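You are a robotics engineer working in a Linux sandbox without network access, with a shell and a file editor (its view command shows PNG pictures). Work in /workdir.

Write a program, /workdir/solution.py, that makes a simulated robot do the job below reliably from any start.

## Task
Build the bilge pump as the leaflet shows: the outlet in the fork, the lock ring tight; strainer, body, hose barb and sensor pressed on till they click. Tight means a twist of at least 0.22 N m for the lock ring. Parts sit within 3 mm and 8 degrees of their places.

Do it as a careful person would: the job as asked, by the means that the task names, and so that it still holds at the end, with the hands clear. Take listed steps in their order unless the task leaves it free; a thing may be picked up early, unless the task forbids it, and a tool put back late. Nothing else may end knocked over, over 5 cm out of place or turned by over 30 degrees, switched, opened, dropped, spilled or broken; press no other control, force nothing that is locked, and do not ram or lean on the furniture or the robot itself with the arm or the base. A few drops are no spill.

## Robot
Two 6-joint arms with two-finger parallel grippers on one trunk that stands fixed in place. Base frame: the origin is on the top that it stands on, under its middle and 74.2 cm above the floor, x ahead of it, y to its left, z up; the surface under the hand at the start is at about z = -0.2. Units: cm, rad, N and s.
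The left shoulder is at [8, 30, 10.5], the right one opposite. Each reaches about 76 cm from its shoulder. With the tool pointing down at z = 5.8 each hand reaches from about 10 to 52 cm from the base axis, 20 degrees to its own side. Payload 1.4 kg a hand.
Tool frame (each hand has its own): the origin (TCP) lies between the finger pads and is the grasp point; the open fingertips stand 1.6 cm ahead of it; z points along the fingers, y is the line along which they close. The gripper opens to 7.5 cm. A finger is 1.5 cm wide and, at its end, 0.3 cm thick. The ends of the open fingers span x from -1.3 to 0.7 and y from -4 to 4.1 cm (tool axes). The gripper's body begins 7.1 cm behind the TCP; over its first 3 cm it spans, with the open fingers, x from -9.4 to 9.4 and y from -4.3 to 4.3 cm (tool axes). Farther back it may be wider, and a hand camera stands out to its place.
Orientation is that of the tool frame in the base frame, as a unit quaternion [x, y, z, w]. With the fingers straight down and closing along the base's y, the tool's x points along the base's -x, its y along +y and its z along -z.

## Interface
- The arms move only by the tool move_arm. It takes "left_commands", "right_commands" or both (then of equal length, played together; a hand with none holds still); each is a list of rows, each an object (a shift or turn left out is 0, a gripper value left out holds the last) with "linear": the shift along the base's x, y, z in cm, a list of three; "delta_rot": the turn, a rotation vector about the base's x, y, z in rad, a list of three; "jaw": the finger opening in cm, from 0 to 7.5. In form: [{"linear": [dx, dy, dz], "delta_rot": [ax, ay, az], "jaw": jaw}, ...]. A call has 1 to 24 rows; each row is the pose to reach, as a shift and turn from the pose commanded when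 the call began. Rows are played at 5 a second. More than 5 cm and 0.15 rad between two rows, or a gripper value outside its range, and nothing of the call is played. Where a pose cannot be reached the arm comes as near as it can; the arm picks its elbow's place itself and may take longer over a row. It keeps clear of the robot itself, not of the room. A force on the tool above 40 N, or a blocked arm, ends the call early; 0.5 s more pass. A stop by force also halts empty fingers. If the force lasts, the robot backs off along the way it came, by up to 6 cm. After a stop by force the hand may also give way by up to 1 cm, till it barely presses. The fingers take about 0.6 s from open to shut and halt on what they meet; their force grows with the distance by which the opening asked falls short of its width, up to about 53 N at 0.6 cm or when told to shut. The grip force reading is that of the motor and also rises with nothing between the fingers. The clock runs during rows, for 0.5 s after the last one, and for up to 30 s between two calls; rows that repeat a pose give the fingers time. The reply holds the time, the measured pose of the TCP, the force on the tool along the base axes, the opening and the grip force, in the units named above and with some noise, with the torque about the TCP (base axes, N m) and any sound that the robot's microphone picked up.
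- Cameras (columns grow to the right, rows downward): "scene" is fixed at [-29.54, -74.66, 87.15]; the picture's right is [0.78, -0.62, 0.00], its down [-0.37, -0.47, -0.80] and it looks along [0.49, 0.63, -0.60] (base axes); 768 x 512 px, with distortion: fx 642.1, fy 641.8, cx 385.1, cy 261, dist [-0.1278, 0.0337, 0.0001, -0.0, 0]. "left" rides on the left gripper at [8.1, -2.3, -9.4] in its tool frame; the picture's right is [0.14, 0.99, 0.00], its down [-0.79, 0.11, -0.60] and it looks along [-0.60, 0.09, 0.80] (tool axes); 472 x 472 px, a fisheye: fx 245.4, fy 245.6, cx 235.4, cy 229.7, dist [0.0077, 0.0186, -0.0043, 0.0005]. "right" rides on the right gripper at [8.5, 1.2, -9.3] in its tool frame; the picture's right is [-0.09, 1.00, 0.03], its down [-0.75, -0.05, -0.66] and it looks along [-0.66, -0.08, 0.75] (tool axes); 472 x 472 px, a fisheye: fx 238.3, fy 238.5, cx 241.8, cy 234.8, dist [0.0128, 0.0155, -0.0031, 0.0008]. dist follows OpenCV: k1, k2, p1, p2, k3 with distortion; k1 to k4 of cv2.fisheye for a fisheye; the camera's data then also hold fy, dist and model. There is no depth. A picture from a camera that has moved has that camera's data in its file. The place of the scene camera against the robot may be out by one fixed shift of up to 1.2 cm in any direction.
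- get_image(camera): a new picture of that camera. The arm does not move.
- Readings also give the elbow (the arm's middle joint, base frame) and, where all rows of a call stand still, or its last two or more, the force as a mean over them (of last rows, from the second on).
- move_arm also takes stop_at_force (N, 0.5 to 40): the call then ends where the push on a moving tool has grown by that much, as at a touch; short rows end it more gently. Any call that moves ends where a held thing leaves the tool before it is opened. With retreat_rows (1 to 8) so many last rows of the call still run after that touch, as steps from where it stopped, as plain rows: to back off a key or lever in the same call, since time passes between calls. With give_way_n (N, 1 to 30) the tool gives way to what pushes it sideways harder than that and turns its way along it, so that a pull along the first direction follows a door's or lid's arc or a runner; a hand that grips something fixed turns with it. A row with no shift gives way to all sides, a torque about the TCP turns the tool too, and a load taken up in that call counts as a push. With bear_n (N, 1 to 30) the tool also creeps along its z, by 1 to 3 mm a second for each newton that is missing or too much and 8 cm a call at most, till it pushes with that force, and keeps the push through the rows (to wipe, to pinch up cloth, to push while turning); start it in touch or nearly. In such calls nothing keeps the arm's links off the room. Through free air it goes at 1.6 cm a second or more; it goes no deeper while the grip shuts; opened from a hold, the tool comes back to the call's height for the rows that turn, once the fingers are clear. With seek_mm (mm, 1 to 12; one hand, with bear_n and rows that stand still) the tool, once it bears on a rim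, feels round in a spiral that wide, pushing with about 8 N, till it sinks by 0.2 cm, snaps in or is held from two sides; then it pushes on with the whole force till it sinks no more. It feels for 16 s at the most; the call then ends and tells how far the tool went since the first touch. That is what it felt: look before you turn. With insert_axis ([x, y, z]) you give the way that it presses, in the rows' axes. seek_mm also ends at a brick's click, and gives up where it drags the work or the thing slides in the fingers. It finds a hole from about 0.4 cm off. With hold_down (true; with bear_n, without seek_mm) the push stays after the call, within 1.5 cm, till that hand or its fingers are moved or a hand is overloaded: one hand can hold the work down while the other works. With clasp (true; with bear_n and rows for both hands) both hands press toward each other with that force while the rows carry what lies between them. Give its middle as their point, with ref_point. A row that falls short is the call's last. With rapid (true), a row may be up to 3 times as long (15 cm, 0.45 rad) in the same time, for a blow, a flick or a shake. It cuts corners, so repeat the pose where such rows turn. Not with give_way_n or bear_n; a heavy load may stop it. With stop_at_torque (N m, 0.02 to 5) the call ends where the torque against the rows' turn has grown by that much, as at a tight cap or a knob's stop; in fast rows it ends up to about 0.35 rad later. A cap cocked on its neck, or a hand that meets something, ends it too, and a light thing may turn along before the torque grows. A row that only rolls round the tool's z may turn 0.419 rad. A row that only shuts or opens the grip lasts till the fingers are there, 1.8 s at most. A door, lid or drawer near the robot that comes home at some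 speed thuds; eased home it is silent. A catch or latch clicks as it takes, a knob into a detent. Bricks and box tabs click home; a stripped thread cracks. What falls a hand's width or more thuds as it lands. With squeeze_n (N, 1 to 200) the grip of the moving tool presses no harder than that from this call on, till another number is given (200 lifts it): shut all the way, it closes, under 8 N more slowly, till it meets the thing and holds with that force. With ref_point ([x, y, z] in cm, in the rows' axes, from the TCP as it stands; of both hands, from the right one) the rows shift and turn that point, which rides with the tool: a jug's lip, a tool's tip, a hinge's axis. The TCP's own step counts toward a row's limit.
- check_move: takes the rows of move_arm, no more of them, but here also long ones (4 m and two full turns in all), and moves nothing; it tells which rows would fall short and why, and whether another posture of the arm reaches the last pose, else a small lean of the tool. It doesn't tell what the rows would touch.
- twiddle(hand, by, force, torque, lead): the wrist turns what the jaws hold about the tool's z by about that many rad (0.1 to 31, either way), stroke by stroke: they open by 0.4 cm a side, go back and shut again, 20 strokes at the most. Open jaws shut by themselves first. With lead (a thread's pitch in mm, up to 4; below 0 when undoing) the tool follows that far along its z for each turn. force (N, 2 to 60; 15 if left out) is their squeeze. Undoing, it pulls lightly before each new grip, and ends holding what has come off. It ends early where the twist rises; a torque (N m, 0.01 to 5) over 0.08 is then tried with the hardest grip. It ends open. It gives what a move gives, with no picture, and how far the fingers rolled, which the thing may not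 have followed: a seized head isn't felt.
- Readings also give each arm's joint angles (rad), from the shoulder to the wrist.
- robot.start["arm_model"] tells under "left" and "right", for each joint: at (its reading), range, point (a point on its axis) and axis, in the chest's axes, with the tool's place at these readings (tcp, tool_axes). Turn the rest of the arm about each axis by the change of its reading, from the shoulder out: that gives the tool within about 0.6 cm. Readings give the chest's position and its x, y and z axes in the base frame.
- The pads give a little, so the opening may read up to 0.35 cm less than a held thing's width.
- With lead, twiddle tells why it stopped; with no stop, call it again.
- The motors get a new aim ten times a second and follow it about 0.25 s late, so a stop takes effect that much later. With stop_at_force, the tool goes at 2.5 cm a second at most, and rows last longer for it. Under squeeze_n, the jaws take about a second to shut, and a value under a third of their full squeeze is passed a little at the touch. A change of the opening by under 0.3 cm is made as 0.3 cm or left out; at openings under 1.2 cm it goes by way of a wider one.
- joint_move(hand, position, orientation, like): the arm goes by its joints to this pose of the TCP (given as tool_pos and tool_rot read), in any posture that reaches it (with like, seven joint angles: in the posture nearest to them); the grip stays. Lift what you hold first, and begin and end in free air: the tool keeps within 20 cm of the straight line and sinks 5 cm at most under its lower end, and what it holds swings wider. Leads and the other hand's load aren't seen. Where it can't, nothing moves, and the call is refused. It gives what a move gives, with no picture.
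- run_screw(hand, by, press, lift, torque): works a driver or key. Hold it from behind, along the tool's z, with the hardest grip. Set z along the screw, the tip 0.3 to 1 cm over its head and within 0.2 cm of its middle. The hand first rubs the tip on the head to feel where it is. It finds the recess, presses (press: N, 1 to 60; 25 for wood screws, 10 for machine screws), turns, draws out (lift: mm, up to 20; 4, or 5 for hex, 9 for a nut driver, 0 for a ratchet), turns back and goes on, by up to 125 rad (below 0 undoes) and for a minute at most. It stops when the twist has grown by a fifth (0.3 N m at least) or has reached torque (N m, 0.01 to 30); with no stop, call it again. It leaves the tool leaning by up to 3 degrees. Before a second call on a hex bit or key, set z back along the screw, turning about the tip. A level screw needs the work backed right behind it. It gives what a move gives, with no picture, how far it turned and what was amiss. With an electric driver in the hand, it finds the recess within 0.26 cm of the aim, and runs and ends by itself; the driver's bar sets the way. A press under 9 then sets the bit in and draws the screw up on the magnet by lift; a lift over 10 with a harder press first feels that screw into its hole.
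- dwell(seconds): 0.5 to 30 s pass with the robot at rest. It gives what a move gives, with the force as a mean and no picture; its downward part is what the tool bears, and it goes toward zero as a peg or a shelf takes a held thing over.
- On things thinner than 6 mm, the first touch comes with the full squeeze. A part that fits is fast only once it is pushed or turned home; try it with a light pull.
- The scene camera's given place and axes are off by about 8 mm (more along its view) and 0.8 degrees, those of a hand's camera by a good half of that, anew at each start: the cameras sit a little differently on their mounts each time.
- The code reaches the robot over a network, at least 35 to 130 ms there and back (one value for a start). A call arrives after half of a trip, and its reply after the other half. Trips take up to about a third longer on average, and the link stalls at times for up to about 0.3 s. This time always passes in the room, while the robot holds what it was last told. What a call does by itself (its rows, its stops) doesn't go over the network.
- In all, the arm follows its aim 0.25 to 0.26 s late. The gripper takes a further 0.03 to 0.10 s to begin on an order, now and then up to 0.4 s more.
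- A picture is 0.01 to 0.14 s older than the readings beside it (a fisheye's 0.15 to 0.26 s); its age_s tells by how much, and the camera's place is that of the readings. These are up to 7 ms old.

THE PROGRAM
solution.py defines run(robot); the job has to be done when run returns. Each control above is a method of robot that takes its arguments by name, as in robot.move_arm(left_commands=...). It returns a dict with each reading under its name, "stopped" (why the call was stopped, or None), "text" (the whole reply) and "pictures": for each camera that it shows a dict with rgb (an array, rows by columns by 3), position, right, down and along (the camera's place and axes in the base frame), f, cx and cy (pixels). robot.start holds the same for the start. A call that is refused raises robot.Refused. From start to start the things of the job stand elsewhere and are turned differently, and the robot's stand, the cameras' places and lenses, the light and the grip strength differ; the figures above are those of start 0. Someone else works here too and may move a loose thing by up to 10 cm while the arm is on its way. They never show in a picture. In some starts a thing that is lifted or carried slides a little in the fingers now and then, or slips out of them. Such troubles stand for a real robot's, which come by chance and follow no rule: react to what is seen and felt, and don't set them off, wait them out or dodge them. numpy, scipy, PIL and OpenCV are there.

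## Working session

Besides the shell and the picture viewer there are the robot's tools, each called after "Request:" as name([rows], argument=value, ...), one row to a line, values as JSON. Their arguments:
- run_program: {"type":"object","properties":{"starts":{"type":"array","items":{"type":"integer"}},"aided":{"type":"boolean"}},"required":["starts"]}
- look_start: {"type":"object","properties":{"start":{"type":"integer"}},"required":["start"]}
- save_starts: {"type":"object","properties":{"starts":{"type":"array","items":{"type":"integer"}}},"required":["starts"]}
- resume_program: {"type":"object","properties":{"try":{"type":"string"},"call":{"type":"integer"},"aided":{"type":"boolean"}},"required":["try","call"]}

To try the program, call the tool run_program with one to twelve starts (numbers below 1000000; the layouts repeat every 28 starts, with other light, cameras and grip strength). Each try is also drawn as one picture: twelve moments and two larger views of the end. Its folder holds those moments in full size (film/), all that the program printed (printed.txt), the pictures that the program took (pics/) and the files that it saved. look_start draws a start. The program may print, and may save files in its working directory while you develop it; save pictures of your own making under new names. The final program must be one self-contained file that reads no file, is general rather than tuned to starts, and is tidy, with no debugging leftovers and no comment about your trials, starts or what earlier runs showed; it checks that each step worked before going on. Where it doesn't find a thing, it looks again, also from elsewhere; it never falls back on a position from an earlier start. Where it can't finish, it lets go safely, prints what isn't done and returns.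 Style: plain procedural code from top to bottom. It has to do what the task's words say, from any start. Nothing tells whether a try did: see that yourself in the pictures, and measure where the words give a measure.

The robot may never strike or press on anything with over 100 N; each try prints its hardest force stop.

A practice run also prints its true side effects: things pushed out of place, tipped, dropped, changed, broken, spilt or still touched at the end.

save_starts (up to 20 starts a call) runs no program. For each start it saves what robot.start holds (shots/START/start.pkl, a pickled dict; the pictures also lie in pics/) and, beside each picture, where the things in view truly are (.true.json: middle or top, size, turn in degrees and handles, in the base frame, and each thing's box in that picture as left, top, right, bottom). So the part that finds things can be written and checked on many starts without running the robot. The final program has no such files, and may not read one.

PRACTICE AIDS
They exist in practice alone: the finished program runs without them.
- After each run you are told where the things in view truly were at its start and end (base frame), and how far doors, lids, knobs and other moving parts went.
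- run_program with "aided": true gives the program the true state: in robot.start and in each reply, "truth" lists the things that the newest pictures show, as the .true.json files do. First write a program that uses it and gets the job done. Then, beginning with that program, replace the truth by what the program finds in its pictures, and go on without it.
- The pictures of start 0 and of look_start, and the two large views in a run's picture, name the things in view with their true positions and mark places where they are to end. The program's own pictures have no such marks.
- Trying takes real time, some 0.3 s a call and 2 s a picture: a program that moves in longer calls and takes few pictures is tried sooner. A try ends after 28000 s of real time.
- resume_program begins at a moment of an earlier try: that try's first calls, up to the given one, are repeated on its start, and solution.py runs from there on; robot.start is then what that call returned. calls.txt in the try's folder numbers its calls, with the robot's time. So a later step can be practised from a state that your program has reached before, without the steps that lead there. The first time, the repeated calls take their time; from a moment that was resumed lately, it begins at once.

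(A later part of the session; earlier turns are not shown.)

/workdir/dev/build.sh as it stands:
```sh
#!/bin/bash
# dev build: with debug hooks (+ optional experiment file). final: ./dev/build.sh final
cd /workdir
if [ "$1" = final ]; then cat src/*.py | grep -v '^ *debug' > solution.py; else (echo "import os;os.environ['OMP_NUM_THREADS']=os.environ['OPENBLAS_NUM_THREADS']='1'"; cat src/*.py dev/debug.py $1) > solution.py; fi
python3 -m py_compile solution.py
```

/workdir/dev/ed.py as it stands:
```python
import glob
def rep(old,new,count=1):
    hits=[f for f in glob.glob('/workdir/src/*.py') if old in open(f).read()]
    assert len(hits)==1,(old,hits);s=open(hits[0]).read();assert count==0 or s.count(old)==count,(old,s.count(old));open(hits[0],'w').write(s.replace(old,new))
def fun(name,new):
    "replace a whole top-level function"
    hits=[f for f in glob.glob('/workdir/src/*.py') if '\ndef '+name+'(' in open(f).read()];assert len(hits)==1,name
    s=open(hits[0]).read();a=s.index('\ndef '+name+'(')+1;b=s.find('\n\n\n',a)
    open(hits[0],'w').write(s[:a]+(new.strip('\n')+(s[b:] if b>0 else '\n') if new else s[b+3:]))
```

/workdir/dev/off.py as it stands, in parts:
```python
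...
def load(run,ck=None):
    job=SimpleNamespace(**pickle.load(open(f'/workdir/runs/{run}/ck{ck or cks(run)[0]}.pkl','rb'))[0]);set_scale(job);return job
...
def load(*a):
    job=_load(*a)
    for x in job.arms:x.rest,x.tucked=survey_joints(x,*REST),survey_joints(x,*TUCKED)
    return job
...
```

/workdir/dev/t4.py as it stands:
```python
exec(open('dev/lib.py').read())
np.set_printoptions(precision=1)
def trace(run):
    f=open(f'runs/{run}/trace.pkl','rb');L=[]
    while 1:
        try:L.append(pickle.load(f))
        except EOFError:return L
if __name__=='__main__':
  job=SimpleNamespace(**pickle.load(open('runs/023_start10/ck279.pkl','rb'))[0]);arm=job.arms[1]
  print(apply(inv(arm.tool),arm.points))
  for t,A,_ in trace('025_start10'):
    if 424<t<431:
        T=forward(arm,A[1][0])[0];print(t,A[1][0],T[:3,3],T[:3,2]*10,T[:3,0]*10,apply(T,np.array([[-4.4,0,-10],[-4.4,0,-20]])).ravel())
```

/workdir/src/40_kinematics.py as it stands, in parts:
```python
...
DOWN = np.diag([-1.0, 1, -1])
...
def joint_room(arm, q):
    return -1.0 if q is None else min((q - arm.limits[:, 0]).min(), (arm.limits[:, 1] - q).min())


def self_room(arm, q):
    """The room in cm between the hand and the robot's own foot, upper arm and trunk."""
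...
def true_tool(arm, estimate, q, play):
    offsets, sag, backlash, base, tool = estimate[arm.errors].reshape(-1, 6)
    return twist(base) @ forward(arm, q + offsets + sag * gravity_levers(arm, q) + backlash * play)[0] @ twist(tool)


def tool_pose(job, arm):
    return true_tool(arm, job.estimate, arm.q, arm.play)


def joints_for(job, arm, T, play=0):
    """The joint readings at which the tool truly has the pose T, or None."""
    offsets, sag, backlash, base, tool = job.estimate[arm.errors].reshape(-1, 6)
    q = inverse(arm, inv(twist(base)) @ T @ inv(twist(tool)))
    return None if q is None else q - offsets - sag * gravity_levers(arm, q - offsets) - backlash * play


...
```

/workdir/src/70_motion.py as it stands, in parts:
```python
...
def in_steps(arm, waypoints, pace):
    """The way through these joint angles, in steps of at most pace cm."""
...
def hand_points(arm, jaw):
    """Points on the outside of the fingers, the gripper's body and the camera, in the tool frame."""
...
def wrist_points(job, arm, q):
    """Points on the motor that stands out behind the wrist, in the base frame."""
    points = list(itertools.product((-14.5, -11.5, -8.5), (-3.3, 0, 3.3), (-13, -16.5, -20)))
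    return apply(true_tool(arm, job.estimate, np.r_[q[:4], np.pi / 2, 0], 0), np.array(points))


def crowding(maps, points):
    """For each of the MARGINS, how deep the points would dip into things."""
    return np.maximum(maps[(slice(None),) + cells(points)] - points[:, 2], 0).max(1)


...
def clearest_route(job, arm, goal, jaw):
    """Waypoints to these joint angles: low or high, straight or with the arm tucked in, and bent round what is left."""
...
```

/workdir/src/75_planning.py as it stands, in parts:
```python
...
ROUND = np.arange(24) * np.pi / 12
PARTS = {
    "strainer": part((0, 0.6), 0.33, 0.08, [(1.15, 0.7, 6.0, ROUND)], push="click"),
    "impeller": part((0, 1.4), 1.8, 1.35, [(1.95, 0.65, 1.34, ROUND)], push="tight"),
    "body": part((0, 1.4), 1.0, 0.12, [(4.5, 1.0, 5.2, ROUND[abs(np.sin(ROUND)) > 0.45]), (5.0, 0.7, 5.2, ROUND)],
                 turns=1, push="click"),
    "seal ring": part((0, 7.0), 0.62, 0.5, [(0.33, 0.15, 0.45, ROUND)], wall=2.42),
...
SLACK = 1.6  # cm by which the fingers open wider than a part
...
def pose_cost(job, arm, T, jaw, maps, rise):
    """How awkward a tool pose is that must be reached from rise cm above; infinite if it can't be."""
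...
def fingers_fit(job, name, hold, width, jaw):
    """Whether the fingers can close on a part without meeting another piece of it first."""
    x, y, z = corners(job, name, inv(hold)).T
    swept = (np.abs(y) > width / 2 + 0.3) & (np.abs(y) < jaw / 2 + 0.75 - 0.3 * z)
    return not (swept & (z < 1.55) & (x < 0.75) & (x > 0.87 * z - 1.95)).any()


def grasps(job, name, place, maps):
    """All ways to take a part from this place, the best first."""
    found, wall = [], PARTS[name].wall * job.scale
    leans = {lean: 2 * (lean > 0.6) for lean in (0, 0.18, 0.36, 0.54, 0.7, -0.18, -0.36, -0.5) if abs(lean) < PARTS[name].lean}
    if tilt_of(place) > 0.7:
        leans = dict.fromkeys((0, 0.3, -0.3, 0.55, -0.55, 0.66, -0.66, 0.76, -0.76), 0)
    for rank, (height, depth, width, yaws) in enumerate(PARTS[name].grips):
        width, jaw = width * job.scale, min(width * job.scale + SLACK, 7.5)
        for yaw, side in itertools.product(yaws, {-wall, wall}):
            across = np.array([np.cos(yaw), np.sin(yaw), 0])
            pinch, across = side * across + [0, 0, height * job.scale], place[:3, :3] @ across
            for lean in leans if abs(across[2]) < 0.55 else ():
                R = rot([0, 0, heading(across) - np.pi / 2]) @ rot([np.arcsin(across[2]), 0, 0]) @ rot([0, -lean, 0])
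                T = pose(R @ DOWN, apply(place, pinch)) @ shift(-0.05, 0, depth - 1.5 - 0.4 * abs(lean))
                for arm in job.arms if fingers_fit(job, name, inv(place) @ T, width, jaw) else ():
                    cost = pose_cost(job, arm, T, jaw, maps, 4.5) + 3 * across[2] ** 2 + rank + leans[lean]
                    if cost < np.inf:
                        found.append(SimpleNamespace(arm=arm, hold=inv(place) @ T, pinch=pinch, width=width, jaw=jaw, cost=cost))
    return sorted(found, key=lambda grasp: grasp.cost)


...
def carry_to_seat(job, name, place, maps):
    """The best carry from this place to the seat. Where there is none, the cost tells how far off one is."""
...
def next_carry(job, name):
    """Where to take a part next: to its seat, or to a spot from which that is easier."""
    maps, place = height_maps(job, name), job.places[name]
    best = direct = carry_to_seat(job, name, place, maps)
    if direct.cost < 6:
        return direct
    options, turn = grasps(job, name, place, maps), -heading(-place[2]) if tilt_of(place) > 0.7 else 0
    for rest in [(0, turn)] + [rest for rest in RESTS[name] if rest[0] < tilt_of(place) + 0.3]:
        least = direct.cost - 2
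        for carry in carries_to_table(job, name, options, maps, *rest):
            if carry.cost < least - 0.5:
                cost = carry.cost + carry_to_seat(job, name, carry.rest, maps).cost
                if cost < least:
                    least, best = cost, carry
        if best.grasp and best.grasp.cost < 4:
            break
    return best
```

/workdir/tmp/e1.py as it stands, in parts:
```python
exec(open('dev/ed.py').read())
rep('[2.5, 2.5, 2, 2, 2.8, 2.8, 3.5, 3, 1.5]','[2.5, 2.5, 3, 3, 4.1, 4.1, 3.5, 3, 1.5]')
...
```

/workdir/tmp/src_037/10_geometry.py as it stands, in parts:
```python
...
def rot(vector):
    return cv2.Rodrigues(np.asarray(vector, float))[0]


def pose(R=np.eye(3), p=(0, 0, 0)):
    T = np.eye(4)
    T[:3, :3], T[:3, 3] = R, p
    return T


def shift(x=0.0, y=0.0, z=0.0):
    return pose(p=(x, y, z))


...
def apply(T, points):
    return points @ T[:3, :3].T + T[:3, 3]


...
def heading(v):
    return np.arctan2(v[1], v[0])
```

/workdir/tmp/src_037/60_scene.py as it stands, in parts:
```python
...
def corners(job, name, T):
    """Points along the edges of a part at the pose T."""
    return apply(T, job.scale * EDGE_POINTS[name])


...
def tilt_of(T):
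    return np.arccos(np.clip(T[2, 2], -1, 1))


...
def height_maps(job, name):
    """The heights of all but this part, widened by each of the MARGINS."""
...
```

```bash
cd /workdir && cat > dev/t20.py <<'EOF'
exec(open('dev/off.py').read())
import time as tm
def show(tag,job,name):
    t=tm.process_time()
    maps, place = height_maps(job, name), job.places[name]
    d=carry_to_seat(job,name,place,maps)
    opts=grasps(job,name,place,maps)
    c=next_carry(job,name)
    print(tag,name,place[:3,3],'direct',round(d.cost,2),d.grasp and (d.grasp.arm.name,round(d.grasp.cost,2)),'| best grasps',[(g.arm.name[0],round(g.cost,2),round(np.pi-tilt_of(place@g.hold),2)) for g in opts[:4]],'| chosen',round(c.cost,2),c.grasp and (c.grasp.arm.name,round(c.grasp.cost,2)),None if c.rest is None else c.rest[:2,3],round(tm.process_time()-t,1))
if __name__=='x':
    job=load('037_start152',133);show('152',job,'seal ring')
    for ck in (574,578):
        job=load('037_start151',ck)
        if 'hose barb' in job.places: show('151/%d'%ck,job,'hose barb')
EOF
OMP_NUM_THREADS=1 python3 dev/t20.py
```

```text
152 seal ring [14.07 29.55 -0.68] direct 20.8 ('left', 20.36) | best grasps [('l', 20.36, 0.0), ('l', 24.28, 0.18), ('r', 26.16, 0.7), ('r', 26.31, 0.7)] | chosen 20.8 ('left', 20.36) None 1.0
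151/574 hose barb [21.06 25.19  1.5 ] direct 62.11 None | best grasps [('l', 1.23, 0.0), ('l', 1.46, 0.3), ('l', 1.71, 0.25), ('l', 1.91, 0.39)] | chosen 1.4 ('left', 1.23) [17.4  -4.73] 13.1
151/578 hose barb [21.06 25.19  1.5 ] direct 62.11 None | best grasps [('l', 1.23, 0.0), ('l', 1.46, 0.3), ('l', 1.71, 0.25), ('l', 1.91, 0.39)] | chosen 1.4 ('left', 1.23) [17.4  -4.73] 12.9
```

```bash
cd /workdir && cat > dev/t21.py <<'EOF'
exec(open('dev/t20.py').read().split("if __name__")[0])
print(cks('037_start152'))
for ck in cks('037_start152')[:6]:
    job=load('037_start152',ck)
    if 'seal ring' in job.places:
        print(ck,len(job.mishaps),list(job.built));job.mishaps=[];show('152',job,'seal ring')
job=load('037_start152',133);job.mishaps=[]
name='seal ring';maps=height_maps(job,name);place=job.places[name]
wall=PARTS[name].wall*job.scale
height, depth, width, yaws=PARTS[name].grips[0]
res=[]
arm=job.arms[0]
for yaw, side in itertools.product(yaws, {-wall, wall}):
    across = np.array([np.cos(yaw), np.sin(yaw), 0])
    pinch, across = side * across + [0, 0, height * job.scale], place[:3, :3] @ across
    for lean in (0,.18,-.18,-.36,-.5,-.65):
        R = rot([0, 0, heading(across) - np.pi / 2]) @ rot([np.arcsin(across[2]), 0, 0]) @ rot([0, -lean, 0])
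        T = pose(R @ DOWN, apply(place, pinch)) @ shift(-0.05, 0, depth - 1.5 - 0.4 * abs(lean))
        q=joints_for(job,arm,T);q2=joints_for(job,arm,shift(z=4.5)@T)
        if joint_room(arm,q)>0:
            res.append((round(self_room(arm,q),2),round(self_room(arm,q2),2),lean,round(heading(across),2),side>0,round(joint_room(arm,q),2),round(joint_room(arm,q2),2),round(q[2],2),fingers_fit(job,name,inv(place)@T,width,width+SLACK),crowding(maps, apply(T, hand_points(arm, 2))),crowding(maps, wrist_points(job, arm, q)),round(pose_cost(job,arm,T,2,maps,4.5),2)))
for r in sorted(res,key=lambda r:-r[0])[:25]:print(r)
EOF
OMP_NUM_THREADS=1 python3 dev/t21.py; sed -n '/^def self_room/,/^def arm_room/p' src/40_kinematics.py
```

```text
[35, 64, 100, 133, 143, 159, 177, 178, 189, 209]
35 0 []
152 seal ring [14.07 29.55 -0.68] direct 21.2 ('left', 21.03) | best grasps [('l', 21.03, 0.0), ('r', 21.17, 0.7), ('r', 21.25, 0.7), ('l', 24.4, 0.18)] | chosen 21.2 ('left', 21.03) None 1.0
64 0 ['strainer']
152 seal ring [14.07 29.55 -0.68] direct 20.58 ('left', 20.41) | best grasps [('l', 20.41, 0.0), ('l', 24.6, 0.18), ('r', 24.71, 0.7), ('r', 24.85, 0.7)] | chosen 20.58 ('left', 20.41) None 1.0
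100 0 ['strainer', 'impeller']
152 seal ring [14.07 29.55 -0.68] direct 21.89 ('left', 21.72) | best grasps [('l', 21.72, 0.0), ('r', 26.64, 0.7), ('r', 26.79, 0.7)] | chosen 21.89 ('left', 21.72) None 1.0
133 0 ['strainer', 'impeller', 'body']
152 seal ring [14.07 29.55 -0.68] direct 20.8 ('left', 20.36) | best grasps [('l', 20.36, 0.0), ('l', 24.28, 0.18), ('r', 26.16, 0.7), ('r', 26.31, 0.7)] | chosen 20.8 ('left', 20.36) None 1.0
143 2 ['strainer', 'impeller', 'body']
152 seal ring [14.07 29.55 -0.68] direct 20.8 ('left', 20.36) | best grasps [('l', 20.36, 0.0), ('l', 24.28, 0.18), ('r', 26.16, 0.7), ('r', 26.31, 0.7)] | chosen 20.8 ('left', 20.36) None 1.0
159 13 ['strainer', 'impeller', 'body']
152 seal ring [14.07 29.55 -0.68] direct 20.8 ('left', 20.36) | best grasps [('l', 20.36, 0.0), ('l', 24.28, 0.18), ('r', 26.16, 0.7), ('r', 26.31, 0.7)] | chosen 20.8 ('left', 20.36) None 1.0
(4.11, 2.5, -0.65, 2.09, False, 0.42, 0.23, 2.34, False, array([0.37, 0.37, 0.37, 0.37]), array([0., 0., 0., 0.]), 10.34)
(3.73, 3.24, -0.65, 1.83, False, 0.41, 0.21, 2.32, False, array([0.37, 0.37, 0.37, 0.37]), array([0., 0., 0., 0.]), 10.35)
(3.36, 1.62, -0.65, 2.36, False, 0.45, 0.25, 2.38, False, array([0.37, 0.37, 0.37, 0.37]), array([0., 0., 0., 0.]), 11.2)
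(3.13, 1.61, -0.5, 2.09, False, 0.48, 0.27, 2.42, False, array([0.11, 0.11, 0.11, 0.11]), array([0., 0., 0., 0.]), 4.31)
(2.85, 2.34, -0.5, 1.83, False, 0.47, 0.26, 2.4, False, array([0.11, 0.11, 0.11, 0.11]), array([0., 0., 0., 0.]), 3.38)
(2.54, 0.63, -0.65, 2.62, False, 0.48, 0.27, 2.43, False, array([0.37, 0.37, 0.37, 1.53]), array([3.34, 4.1 , 4.87, 6.4 ]), inf)
(2.51, 2.95, -0.65, 1.57, False, 0.4, 0.21, 2.32, False, array([0.37, 0.37, 0.37, 0.37]), array([0., 0., 0., 0.]), 10.33)
(2.42, 0.77, -0.5, 2.36, False, 0.5, 0.29, 2.45, False, array([0.11, 0.11, 0.11, 0.11]), array([0., 0., 0., 0.]), 7.33)
(2.31, 1.47, -0.36, 1.83, False, 0.52, 0.3, 2.48, False, array([0.08, 0.08, 0.08, 1.64]), array([0., 0., 0., 0.]), 3.99)
(2.24, 0.76, -0.36, 2.09, False, 0.53, 0.31, 2.49, False, array([0.08, 0.08, 0.08, 0.08]), array([0., 0., 0., 0.]), 6.56)
(1.76, 0.34, -0.18, 1.83, False, 0.48, 0.35, 2.58, False, array([0.05, 0.05, 2.97, 2.97]), array([0., 0., 0., 0.]), 11.78)
(1.72, 1.03, -0.65, 2.36, True, 0.44, 0.23, 2.43, False, array([1.6 , 2.37, 3.13, 5.43]), array([3.64, 4.4 , 5.5 , 7.03]), inf)
(1.67, -0.14, -0.5, 2.62, False, 0.52, 0.3, 2.49, False, array([0.1, 0.1, 0.1, 0.1]), array([0.  , 0.  , 0.  , 1.02]), 14.3)
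(1.57, -0.03, -0.36, 2.36, False, 0.54, 0.32, 2.52, False, array([0.08, 0.08, 0.08, 0.08]), array([0., 0., 0., 0.]), 12.35)
(1.54, -0.42, -0.65, 2.88, False, 0.51, 0.29, 2.49, False, array([ 0.77,  1.53, 11.35, 11.35]), array([8.59, 8.59, 8.59, 8.59]), inf)
(1.4, 2.54, -0.5, 1.57, False, 0.46, 0.26, 2.4, False, array([0.11, 0.11, 0.11, 0.88]), array([0., 0., 0., 0.]), 5.0)
(1.24, -0.74, -0.65, 2.62, True, 0.46, 0.24, 2.49, False, array([11.34, 11.34, 11.34, 13.88]), array([8.98, 8.98, 8.98, 8.98]), inf)
(1.23, 1.93, -0.65, 2.09, True, 0.42, 0.22, 2.38, False, array([0.36, 0.36, 0.36, 1.6 ]), array([0., 0., 0., 0.]), 12.65)
(1.19, 0.13, -0.5, 2.36, True, 0.48, 0.26, 2.5, False, array([0.1 , 0.87, 1.42, 7.9 ]), array([0.2 , 0.96, 2.06, 3.59]), inf)
(1.17, -0.36, -0.18, 2.09, False, 0.47, 0.35, 2.58, False, array([0.05, 0.05, 0.05, 0.05]), array([0., 0., 0., 0.]), 15.17)
(1.15, 1.58, -0.65, 1.31, False, 0.4, 0.21, 2.33, False, array([0.37, 0.37, 0.37, 0.37]), array([0., 0., 0., 0.]), 13.62)
(1.05, -0.72, -0.36, 2.36, True, 0.48, 0.28, 2.57, False, array([1.63, 1.63, 1.63, 6.8 ]), array([0., 0., 0., 0.]), inf)
(0.95, -0.67, -0.5, 0.26, True, 0.53, 0.31, 2.53, False, array([0.1, 0.1, 0.1, 0.1]), array([0., 0., 0., 0.]), 20.48)
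(0.92, -0.84, -0.36, 2.62, False, 0.5, 0.33, 2.55, False, array([0.08, 0.08, 0.08, 0.08]), array([0., 0., 0., 0.]), 21.44)
(0.88, -1.06, -0.5, 2.88, False, 0.51, 0.31, 2.55, False, array([0.1 , 0.1 , 9.64, 9.64]), array([3.14, 3.9 , 4.66, 5.47]), inf)
def self_room(arm, q):
    """The room in cm between the hand and the robot's own foot, upper arm and trunk."""
    base, shoulder, elbow = arm.points[:3]
    swing, lean = (rot(axis * angle) for axis, angle in zip(arm.axes[:2], q - arm.at))
    upper = base + (shoulder - base + np.outer((0, 0.2, 0.4), lean @ (elbow - shoulder))) @ swing.T
    body = np.vstack([base, upper, np.outer((3, 6.3, 11, 16, 21), [0, 0, 1])])
    hand = np.array([(-0.7, 3.5, -1.5), (-0.7, -3.5, -1.5), (0, 5.1, -5.3), (0, -5.1, -5.3), (-6.9, 4.1, -5.5),
                     (-6.9, -4.1, -5.5), (-4, 0, -15.5), (-5, 0, -24), arm.given_mount[:3, 3] + [0, 0, 2.2]])
    distances = np.linalg.norm(apply(forward(arm, q)[0], hand)[:, None] - body, axis=2)
    distances -= [3.8, 3.8, 2.6, 2.6, 3.6, 3.6, 1.2, 1.2, 1.2]
    return (distances.min(1) - [2.5, 2.5, 3, 3, 4.1, 4.1, 3.5, 3, 1.5]).min()


def skeleton(arm, q):
    """Points along the middle of the arm and the hand."""
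    T, _, points = chain(arm, q)
    points = np.vstack([points, apply(T, np.array([arm.given_mount[:3, 3] - [2, 0, 0], (-6, 0, -8), (-1, 0, -2)]))])
    return np.linspace(points[:-1], points[1:], 8).reshape(-1, 3)


def arm_room(job, arm, q):
```

```bash
cd /workdir && cat >> dev/t21.py <<'EOF'
print('-----')
for lean in (0,.18,.36,.54,.7,-.18,-.36,-.5):
    yaw=0.3;side=wall
    across = np.array([np.cos(yaw), np.sin(yaw), 0])
    pinch, across = side * across + [0, 0, height * job.scale], place[:3, :3] @ across
    R = rot([0, 0, heading(across) - np.pi / 2]) @ rot([np.arcsin(across[2]), 0, 0]) @ rot([0, -lean, 0])
    T = pose(R @ DOWN, apply(place, pinch)) @ shift(-0.05, 0, depth - 1.5 - 0.4 * abs(lean))
    w=width*job.scale;jaw=w+SLACK
    x, y, z = corners(job, name, inv(inv(place)@T)).T
    swept = (np.abs(y) > w / 2 + 0.3) & (np.abs(y) < jaw / 2 + 0.75 - 0.3 * z)
    bad=swept & (z < 1.55) & (x < 0.75) & (x > 0.87 * z - 1.95)
    print(lean,fingers_fit(job,name,inv(place)@T,w,jaw),np.c_[x,y,z][bad][:6].tolist() and np.c_[x,y,z][bad][:6])
EOF
sed -i 's/^for ck in cks(.037_start152.)\[:6\]/for ck in []/' dev/t21.py; OMP_NUM_THREADS=1 python3 dev/t21.py | sed -n '/-----/,$p'
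```

```text
-----
0 True []
0.18 True []
0.36 True []
0.54 True []
0.7 True []
-0.18 False [[-1.   -0.53  0.98]]
-0.36 False [[-1.3  -0.9   0.72]
 [-1.12 -0.7   0.79]
 [-0.91 -0.53  0.87]]
-0.5 False [[-1.55 -1.62  0.4 ]
 [-1.45 -1.36  0.45]
 [-1.33 -1.12  0.51]
 [-1.18 -0.9   0.59]
 [-1.01 -0.7   0.69]
 [-0.81 -0.53  0.8 ]]
```

```bash
cd /workdir && python3 - <<'EOF'
exec(open('dev/ed.py').read())
rep('''                R = rot([0, 0, heading(across) - np.pi / 2]) @ rot([np.arcsin(across[2]), 0, 0]) @ rot([0, -lean, 0])
                T = pose(R @ DOWN, apply(place, pinch)) @ shift(-0.05, 0, depth - 1.5 - 0.4 * abs(lean))
''','''                R = rot([0, 0, heading(across) - np.pi / 2]) @ rot([np.arcsin(across[2]), 0, 0])
                T = (pose(R, apply(place, pinch)) @ pose(rot([0, -lean, 0]) @ DOWN, (0.4 * wall * min(lean, 0), 0, 0))
                     @ shift(-0.05, 0, depth - 1.5 - 0.4 * abs(lean)))
''')
EOF
cat > dev/t21.py <<'EOF'
exec(open('dev/t20.py').read().split("if __name__")[0])
for ck in (35,133):
    job=load('037_start152',ck);job.mishaps=[];show('152',job,'seal ring')
EOF
OMP_NUM_THREADS=1 python3 dev/t21.py
```

```text
152 seal ring [14.07 29.55 -0.68] direct 12.81 ('left', 12.4) | best grasps [('l', 12.4, 0.18), ('l', 16.82, 0.18), ('l', 21.03, 0.0), ('r', 21.17, 0.7)] | chosen 12.81 ('left', 12.4) None 1.1
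152 seal ring [14.07 29.55 -0.68] direct 13.91 ('left', 13.11) | best grasps [('l', 13.11, 0.18), ('l', 17.02, 0.18), ('l', 20.36, 0.0), ('l', 22.97, 0.36)] | chosen 13.91 ('left', 13.11) None 1.0
```

```bash
cd /workdir && cat > dev/t22.py <<'EOF'
exec(open('dev/t20.py').read().split("if __name__")[0])
job=load('037_start152',133);job.mishaps=[]
name='seal ring';maps=height_maps(job,name);place=job.places[name]
wall=PARTS[name].wall*job.scale
height, depth, width, yaws=PARTS[name].grips[0]
for lean in (0,.18,.36,-.18,-.36,-.5):
  out=[]
  for s in np.arange(-1,.31,.1):
    ok=0
    for yaw in ROUND:
        side=wall
        across = np.array([np.cos(yaw), np.sin(yaw), 0])
        pinch, across = side * across + [0, 0, height * job.scale], place[:3, :3] @ across
        R = rot([0, 0, heading(across) - np.pi / 2]) @ rot([np.arcsin(across[2]), 0, 0])
        T = (pose(R, apply(place, pinch)) @ pose(rot([0, -lean, 0]) @ DOWN, (s, 0, 0))@ shift(-0.05, 0, depth - 1.5 - 0.4 * abs(lean)))
        w=width*job.scale;jaw=w+SLACK
        ok+=fingers_fit(job,name,inv(place)@T,w,jaw)
    out.append((round(s,1),ok))
  print(lean,out)
EOF
OMP_NUM_THREADS=1 python3 dev/t22.py; grep -n '"seal ring"' src/30_shapes.py; sed -n '/^def corners/,/^def /p' src/60_scene.py
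```

```text
0 [(-1.0, 0), (-0.9, 0), (-0.8, 0), (-0.7, 0), (-0.6, 0), (-0.5, 12), (-0.4, 22), (-0.3, 24), (-0.2, 24), (-0.1, 24), (-0.0, 24), (0.1, 18), (0.2, 6), (0.3, 0)]
0.18 [(-1.0, 0), (-0.9, 0), (-0.8, 0), (-0.7, 0), (-0.6, 0), (-0.5, 6), (-0.4, 16), (-0.3, 24), (-0.2, 24), (-0.1, 24), (-0.0, 24), (0.1, 24), (0.2, 24), (0.3, 20)]
0.36 [(-1.0, 0), (-0.9, 0), (-0.8, 0), (-0.7, 0), (-0.6, 0), (-0.5, 0), (-0.4, 6), (-0.3, 18), (-0.2, 24), (-0.1, 24), (-0.0, 24), (0.1, 24), (0.2, 24), (0.3, 24)]
-0.18 [(-1.0, 0), (-0.9, 0), (-0.8, 0), (-0.7, 0), (-0.6, 4), (-0.5, 16), (-0.4, 24), (-0.3, 24), (-0.2, 24), (-0.1, 18), (-0.0, 8), (0.1, 0), (0.2, 0), (0.3, 0)]
-0.36 [(-1.0, 0), (-0.9, 0), (-0.8, 0), (-0.7, 0), (-0.6, 6), (-0.5, 16), (-0.4, 14), (-0.3, 3), (-0.2, 0), (-0.1, 0), (-0.0, 0), (0.1, 0), (0.2, 0), (0.3, 0)]
-0.5 [(-1.0, 0), (-0.9, 0), (-0.8, 1), (-0.7, 0), (-0.6, 0), (-0.5, 0), (-0.4, 0), (-0.3, 0), (-0.2, 0), (-0.1, 0), (-0.0, 0), (0.1, 0), (0.2, 0), (0.3, 0)]
27:        "seal ring": [lathe(ORANGE, [(2.2, 0), (2.4, 0), (2.645, 0.2), (2.645, 0.4), (2.4, 0.6), (2.2, 0.6)])],
58:         "body": (IVORY, 0, 3.4, 3, 12), "seal ring": (ORANGE, 2, 2.8, 0.3, 1), "cartridge": (RED, 0, 2.5, 4.3, 1),
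64:         "seal ring": [], "cartridge": [(1.75, 0)], "lock ring": [(3.14, 0), (1.57, 0)], "insert": [(1.03, 0), (2.12, 0)],
def corners(job, name, T):
    """Points along the edges of a part at the pose T."""
    return apply(T, job.scale * EDGE_POINTS[name])


def middle(job, name, T):
```

```bash
cd /workdir && python3 - <<'EOF'
exec(open('dev/ed.py').read())
rep('(0.4 * wall * min(lean, 0), 0, 0)','(0.5 * wall * min(lean, 0), 0, 0)')
rep('for arm in job.arms if fingers_fit(','for arm in job.arms if wall or fingers_fit(')
rep('''    if direct.cost < 6:
        return direct''','''    if direct.cost < 4:
        return direct''')
rep('least = direct.cost - 2','least = direct.cost - 0.7')
rep('best.grasp.cost < 4:','best.grasp.cost < 3:')
EOF
OMP_NUM_THREADS=1 python3 dev/t21.py; OMP_NUM_THREADS=1 python3 dev/t20.py;  grep "=====" runs/037_start151/log.txt | cut -c1-150
```

```text
152 seal ring [14.07 29.55 -0.68] direct 2.35 ('left', 1.47) | best grasps [('l', 1.47, 0.5), ('l', 3.67, 0.36), ('l', 3.8, 0.5), ('l', 4.0, 0.5)] | chosen 2.35 ('left', 1.47) None 0.7
152 seal ring [14.07 29.55 -0.68] direct 5.21 ('left', 3.96) | best grasps [('l', 3.96, 0.5), ('l', 5.41, 0.36), ('l', 6.07, 0.5), ('l', 6.88, 0.5)] | chosen 5.21 ('left', 3.96) None 1.2
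152 seal ring [14.07 29.55 -0.68] direct 5.21 ('left', 3.96) | best grasps [('l', 3.96, 0.5), ('l', 5.41, 0.36), ('l', 6.07, 0.5), ('l', 6.88, 0.5)] | chosen 5.21 ('left', 3.96) None 1.2
151/574 hose barb [21.06 25.19  1.5 ] direct 62.11 None | best grasps [('l', 1.23, 0.0), ('l', 1.46, 0.3), ('l', 1.71, 0.25), ('l', 1.91, 0.39)] | chosen 1.4 ('left', 1.23) [17.4  -4.73] 13.4
151/578 hose barb [21.06 25.19  1.5 ] direct 62.11 None | best grasps [('l', 1.23, 0.0), ('l', 1.46, 0.3), ('l', 1.71, 0.25), ('l', 1.91, 0.39)] | chosen 1.4 ('left', 1.23) [17.4  -4.73] 13.5
70 ===== strainer left 0.409 [36.633 52.119 -0.307] None
103 ===== impeller left 0.501 [30.838 63.453 -0.313] None
146 ===== body left 0.357 [11.5   51.236 -0.311] None
195 ===== seal ring left 0.685 [40.982  9.129 -0.313] None
264 ===== cartridge left 0.424 [21.061  5.141 -0.312] None
304 ===== lock ring left 1.11 [21.966 16.164 -0.306] None
427 ===== lock ring left 1.106 [23.2   45.4   -0.372] None
652 ===== insert left 0.667 [30.259 -4.954 -0.315] None
706 ===== hose barb left 3.708 [21.056 25.191  1.496] (array([16.098, -2.476]), 0.3000000000000001)
717 ===== hose barb left 5.807 [21.056 25.191  1.496] (array([16.4  , -2.166]), 0.42000000000000004)
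749 ===== hose barb left 1.468 [20.985 25.123  1.542] (array([14.203,  5.927]), 1.795)
914 ===== hose barb right 3.249 [14.203  5.927  1.485] (array([15.723,  3.898]), 0.3000000000000001)
989 ===== hose barb left 0.55 [15.723  3.898 -0.303] None
1215 ===== hose barb left 0.535 [23.2   45.4   -0.213] None
1465 ===== hose barb left 0.536 [23.2  45.4  -0.21] None
1699 ===== hose barb left 0.536 [23.2   45.4   -0.206] None
```

```bash
cd /workdir && cat > dev/t23.py <<'EOF'
exec(open('dev/t20.py').read().split("if __name__")[0])
print(cks('037_start151'))
def debug_route(c):print('costs',np.round(c[:8],2),len(c),round(min(c),2))
for ck in (578,604):
    job=load('037_start151',ck);arm=job.arms[0]
    print(ck,'plate',job.estimate[:4],'q',arm.q,'adrift',arm.adrift,'tool',tool_pose(job,arm)[:3,3],'self',self_room(arm,arm.q))
    r=clearest_route(job,arm,arm.rest,7.5)
    maps=height_maps(job,None)
    for q in in_steps(arm,[arm.q]+r,4):
        T=true_tool(arm,job.estimate,q,0)
        print(T[:3,3],round(self_room(arm,q),1),crowding(maps,np.vstack([apply(T,hand_points(arm,7.5)),wrist_points(job,arm,q)])))
EOF
OMP_NUM_THREADS=1 python3 dev/t23.py
```

```text
[35, 67, 103, 142, 199, 234, 344, 524, 574, 578, 604, 645, 710, 933, 1174, 1399]
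578 plate [33.45 32.77 -0.34 -1.55] q [-0.84 -0.26  2.49  1.28  0.95  0.95] adrift True tool [21.31 28.68  8.66] self 0.44961848371554414
costs [0.18 0.27 0.2  0.29 0.19 0.27] 6 0.18
[23.31 28.41  9.2 ] 2.2 [0. 0. 0. 0.]
[23.51 29.75  9.42] 3.3 [0. 0. 0. 0.]
[23.69 31.17  9.69] 3.6 [0. 0. 0. 0.]
[23.83 32.67 10.01] 4.2 [0. 0. 0. 0.]
[23.95 34.24 10.41] 5.1 [0. 0. 0. 0.]
[24.04 35.89 10.88] 6.2 [0. 0. 0. 0.]
[24.09 37.59 11.43] 7.6 [0. 0. 0. 0.]
[24.12 39.33 12.09] 9.2 [0. 0. 0. 0.]
[24.11 41.12 12.85] 10.4 [0. 0. 0. 0.]
[24.06 42.92 13.73] 10.0 [0. 0. 0. 0.]
[23.98 44.74 14.71] 9.9 [0. 0. 0. 0.]
[23.86 46.54 15.82] 10.0 [0. 0. 0. 0.]
[23.7  48.33 17.05] 10.3 [0. 0. 0. 0.]
[23.7  48.33 17.05] 10.3 [0. 0. 0. 0.]
604 plate [33.44 32.74 -0.31 -1.55] q [-0.7   0.22  2.3   1.44  1.16  1.15] adrift True tool [20.52 28.88  6.25] self 1.3007611726944424
costs [ 60.93  56.52  94.36  77.26 103.74  83.04  77.33 122.14] 17 0.88
[22.88 26.2   7.77] 1.8 [0. 0. 0. 0.]
[24.67 23.37  9.76] 2.9 [0. 0. 0. 0.]
[25.78 20.5  12.21] 4.3 [0. 0. 0. 0.]
[25.58 21.14 11.88] 4.3 [0. 0. 0. 0.]
[25.5  21.94 11.57] 4.4 [0. 0. 0. 0.]
[25.55 22.89 11.33] 4.7 [0. 0. 0. 0.]
[25.7  23.98 11.2 ] 5.2 [0. 0. 0. 0.]
[25.94 25.21 11.2 ] 5.9 [0. 0. 0. 0.]
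[26.25 26.55 11.36] 6.7 [0. 0. 0. 0.]
[26.6  27.99 11.72] 7.1 [0. 0. 0. 0.]
[26.95 29.52 12.29] 7.3 [0. 0. 0. 0.]
[27.27 31.11 13.09] 7.6 [0. 0. 0. 0.]
[27.97 33.65 14.5 ] 8.9 [0. 0. 0. 0.]
[28.36 36.28 16.06] 10.2 [0. 0. 0. 0.]
[28.42 38.93 17.77] 11.7 [0. 0. 0. 0.]
[28.13 41.57 19.63] 13.3 [0. 0. 0. 0.]
[27.49 44.14 21.63] 15.0 [0. 0. 0. 0.]
[26.49 46.59 23.76] 16.8 [0. 0. 0. 0.]
[25.15 48.86 26.03] 18.6 [0. 0. 0. 0.]
[23.49 50.88 28.4 ] 19.3 [0. 0. 0. 0.]
[21.52 52.62 30.88] 20.0 [0. 0. 0. 0.]
[19.28 54.01 33.43] 20.6 [0. 0. 0. 0.]
[20.97 53.93 33.24] 20.1 [0. 0. 0. 0.]
[22.67 53.77 32.98] 19.6 [0. 0. 0. 0.]
[24.38 53.5  32.64] 19.1 [0. 0. 0. 0.]
[26.1  53.13 32.24] 18.8 [0. 0. 0. 0.]
[27.81 52.65 31.76] 18.5 [0. 0. 0. 0.]
[29.5  52.06 31.21] 18.2 [0. 0. 0. 0.]
[31.17 51.34 30.57] 18.0 [0. 0. 0. 0.]
[30.01 51.17 27.74] 16.6 [0. 0. 0. 0.]
[28.67 50.78 24.95] 15.1 [0. 0. 0. 0.]
[27.16 50.16 22.23] 13.5 [0. 0. 0. 0.]
[25.5  49.33 19.6 ] 12.0 [0. 0. 0. 0.]
[23.71 48.27 17.08] 10.3 [0. 0. 0. 0.]
```

```bash
cd /workdir && rm -f dev/resume.txt && dev/build.sh && cp -r src tmp/src_038
```

```text
(no output)
```

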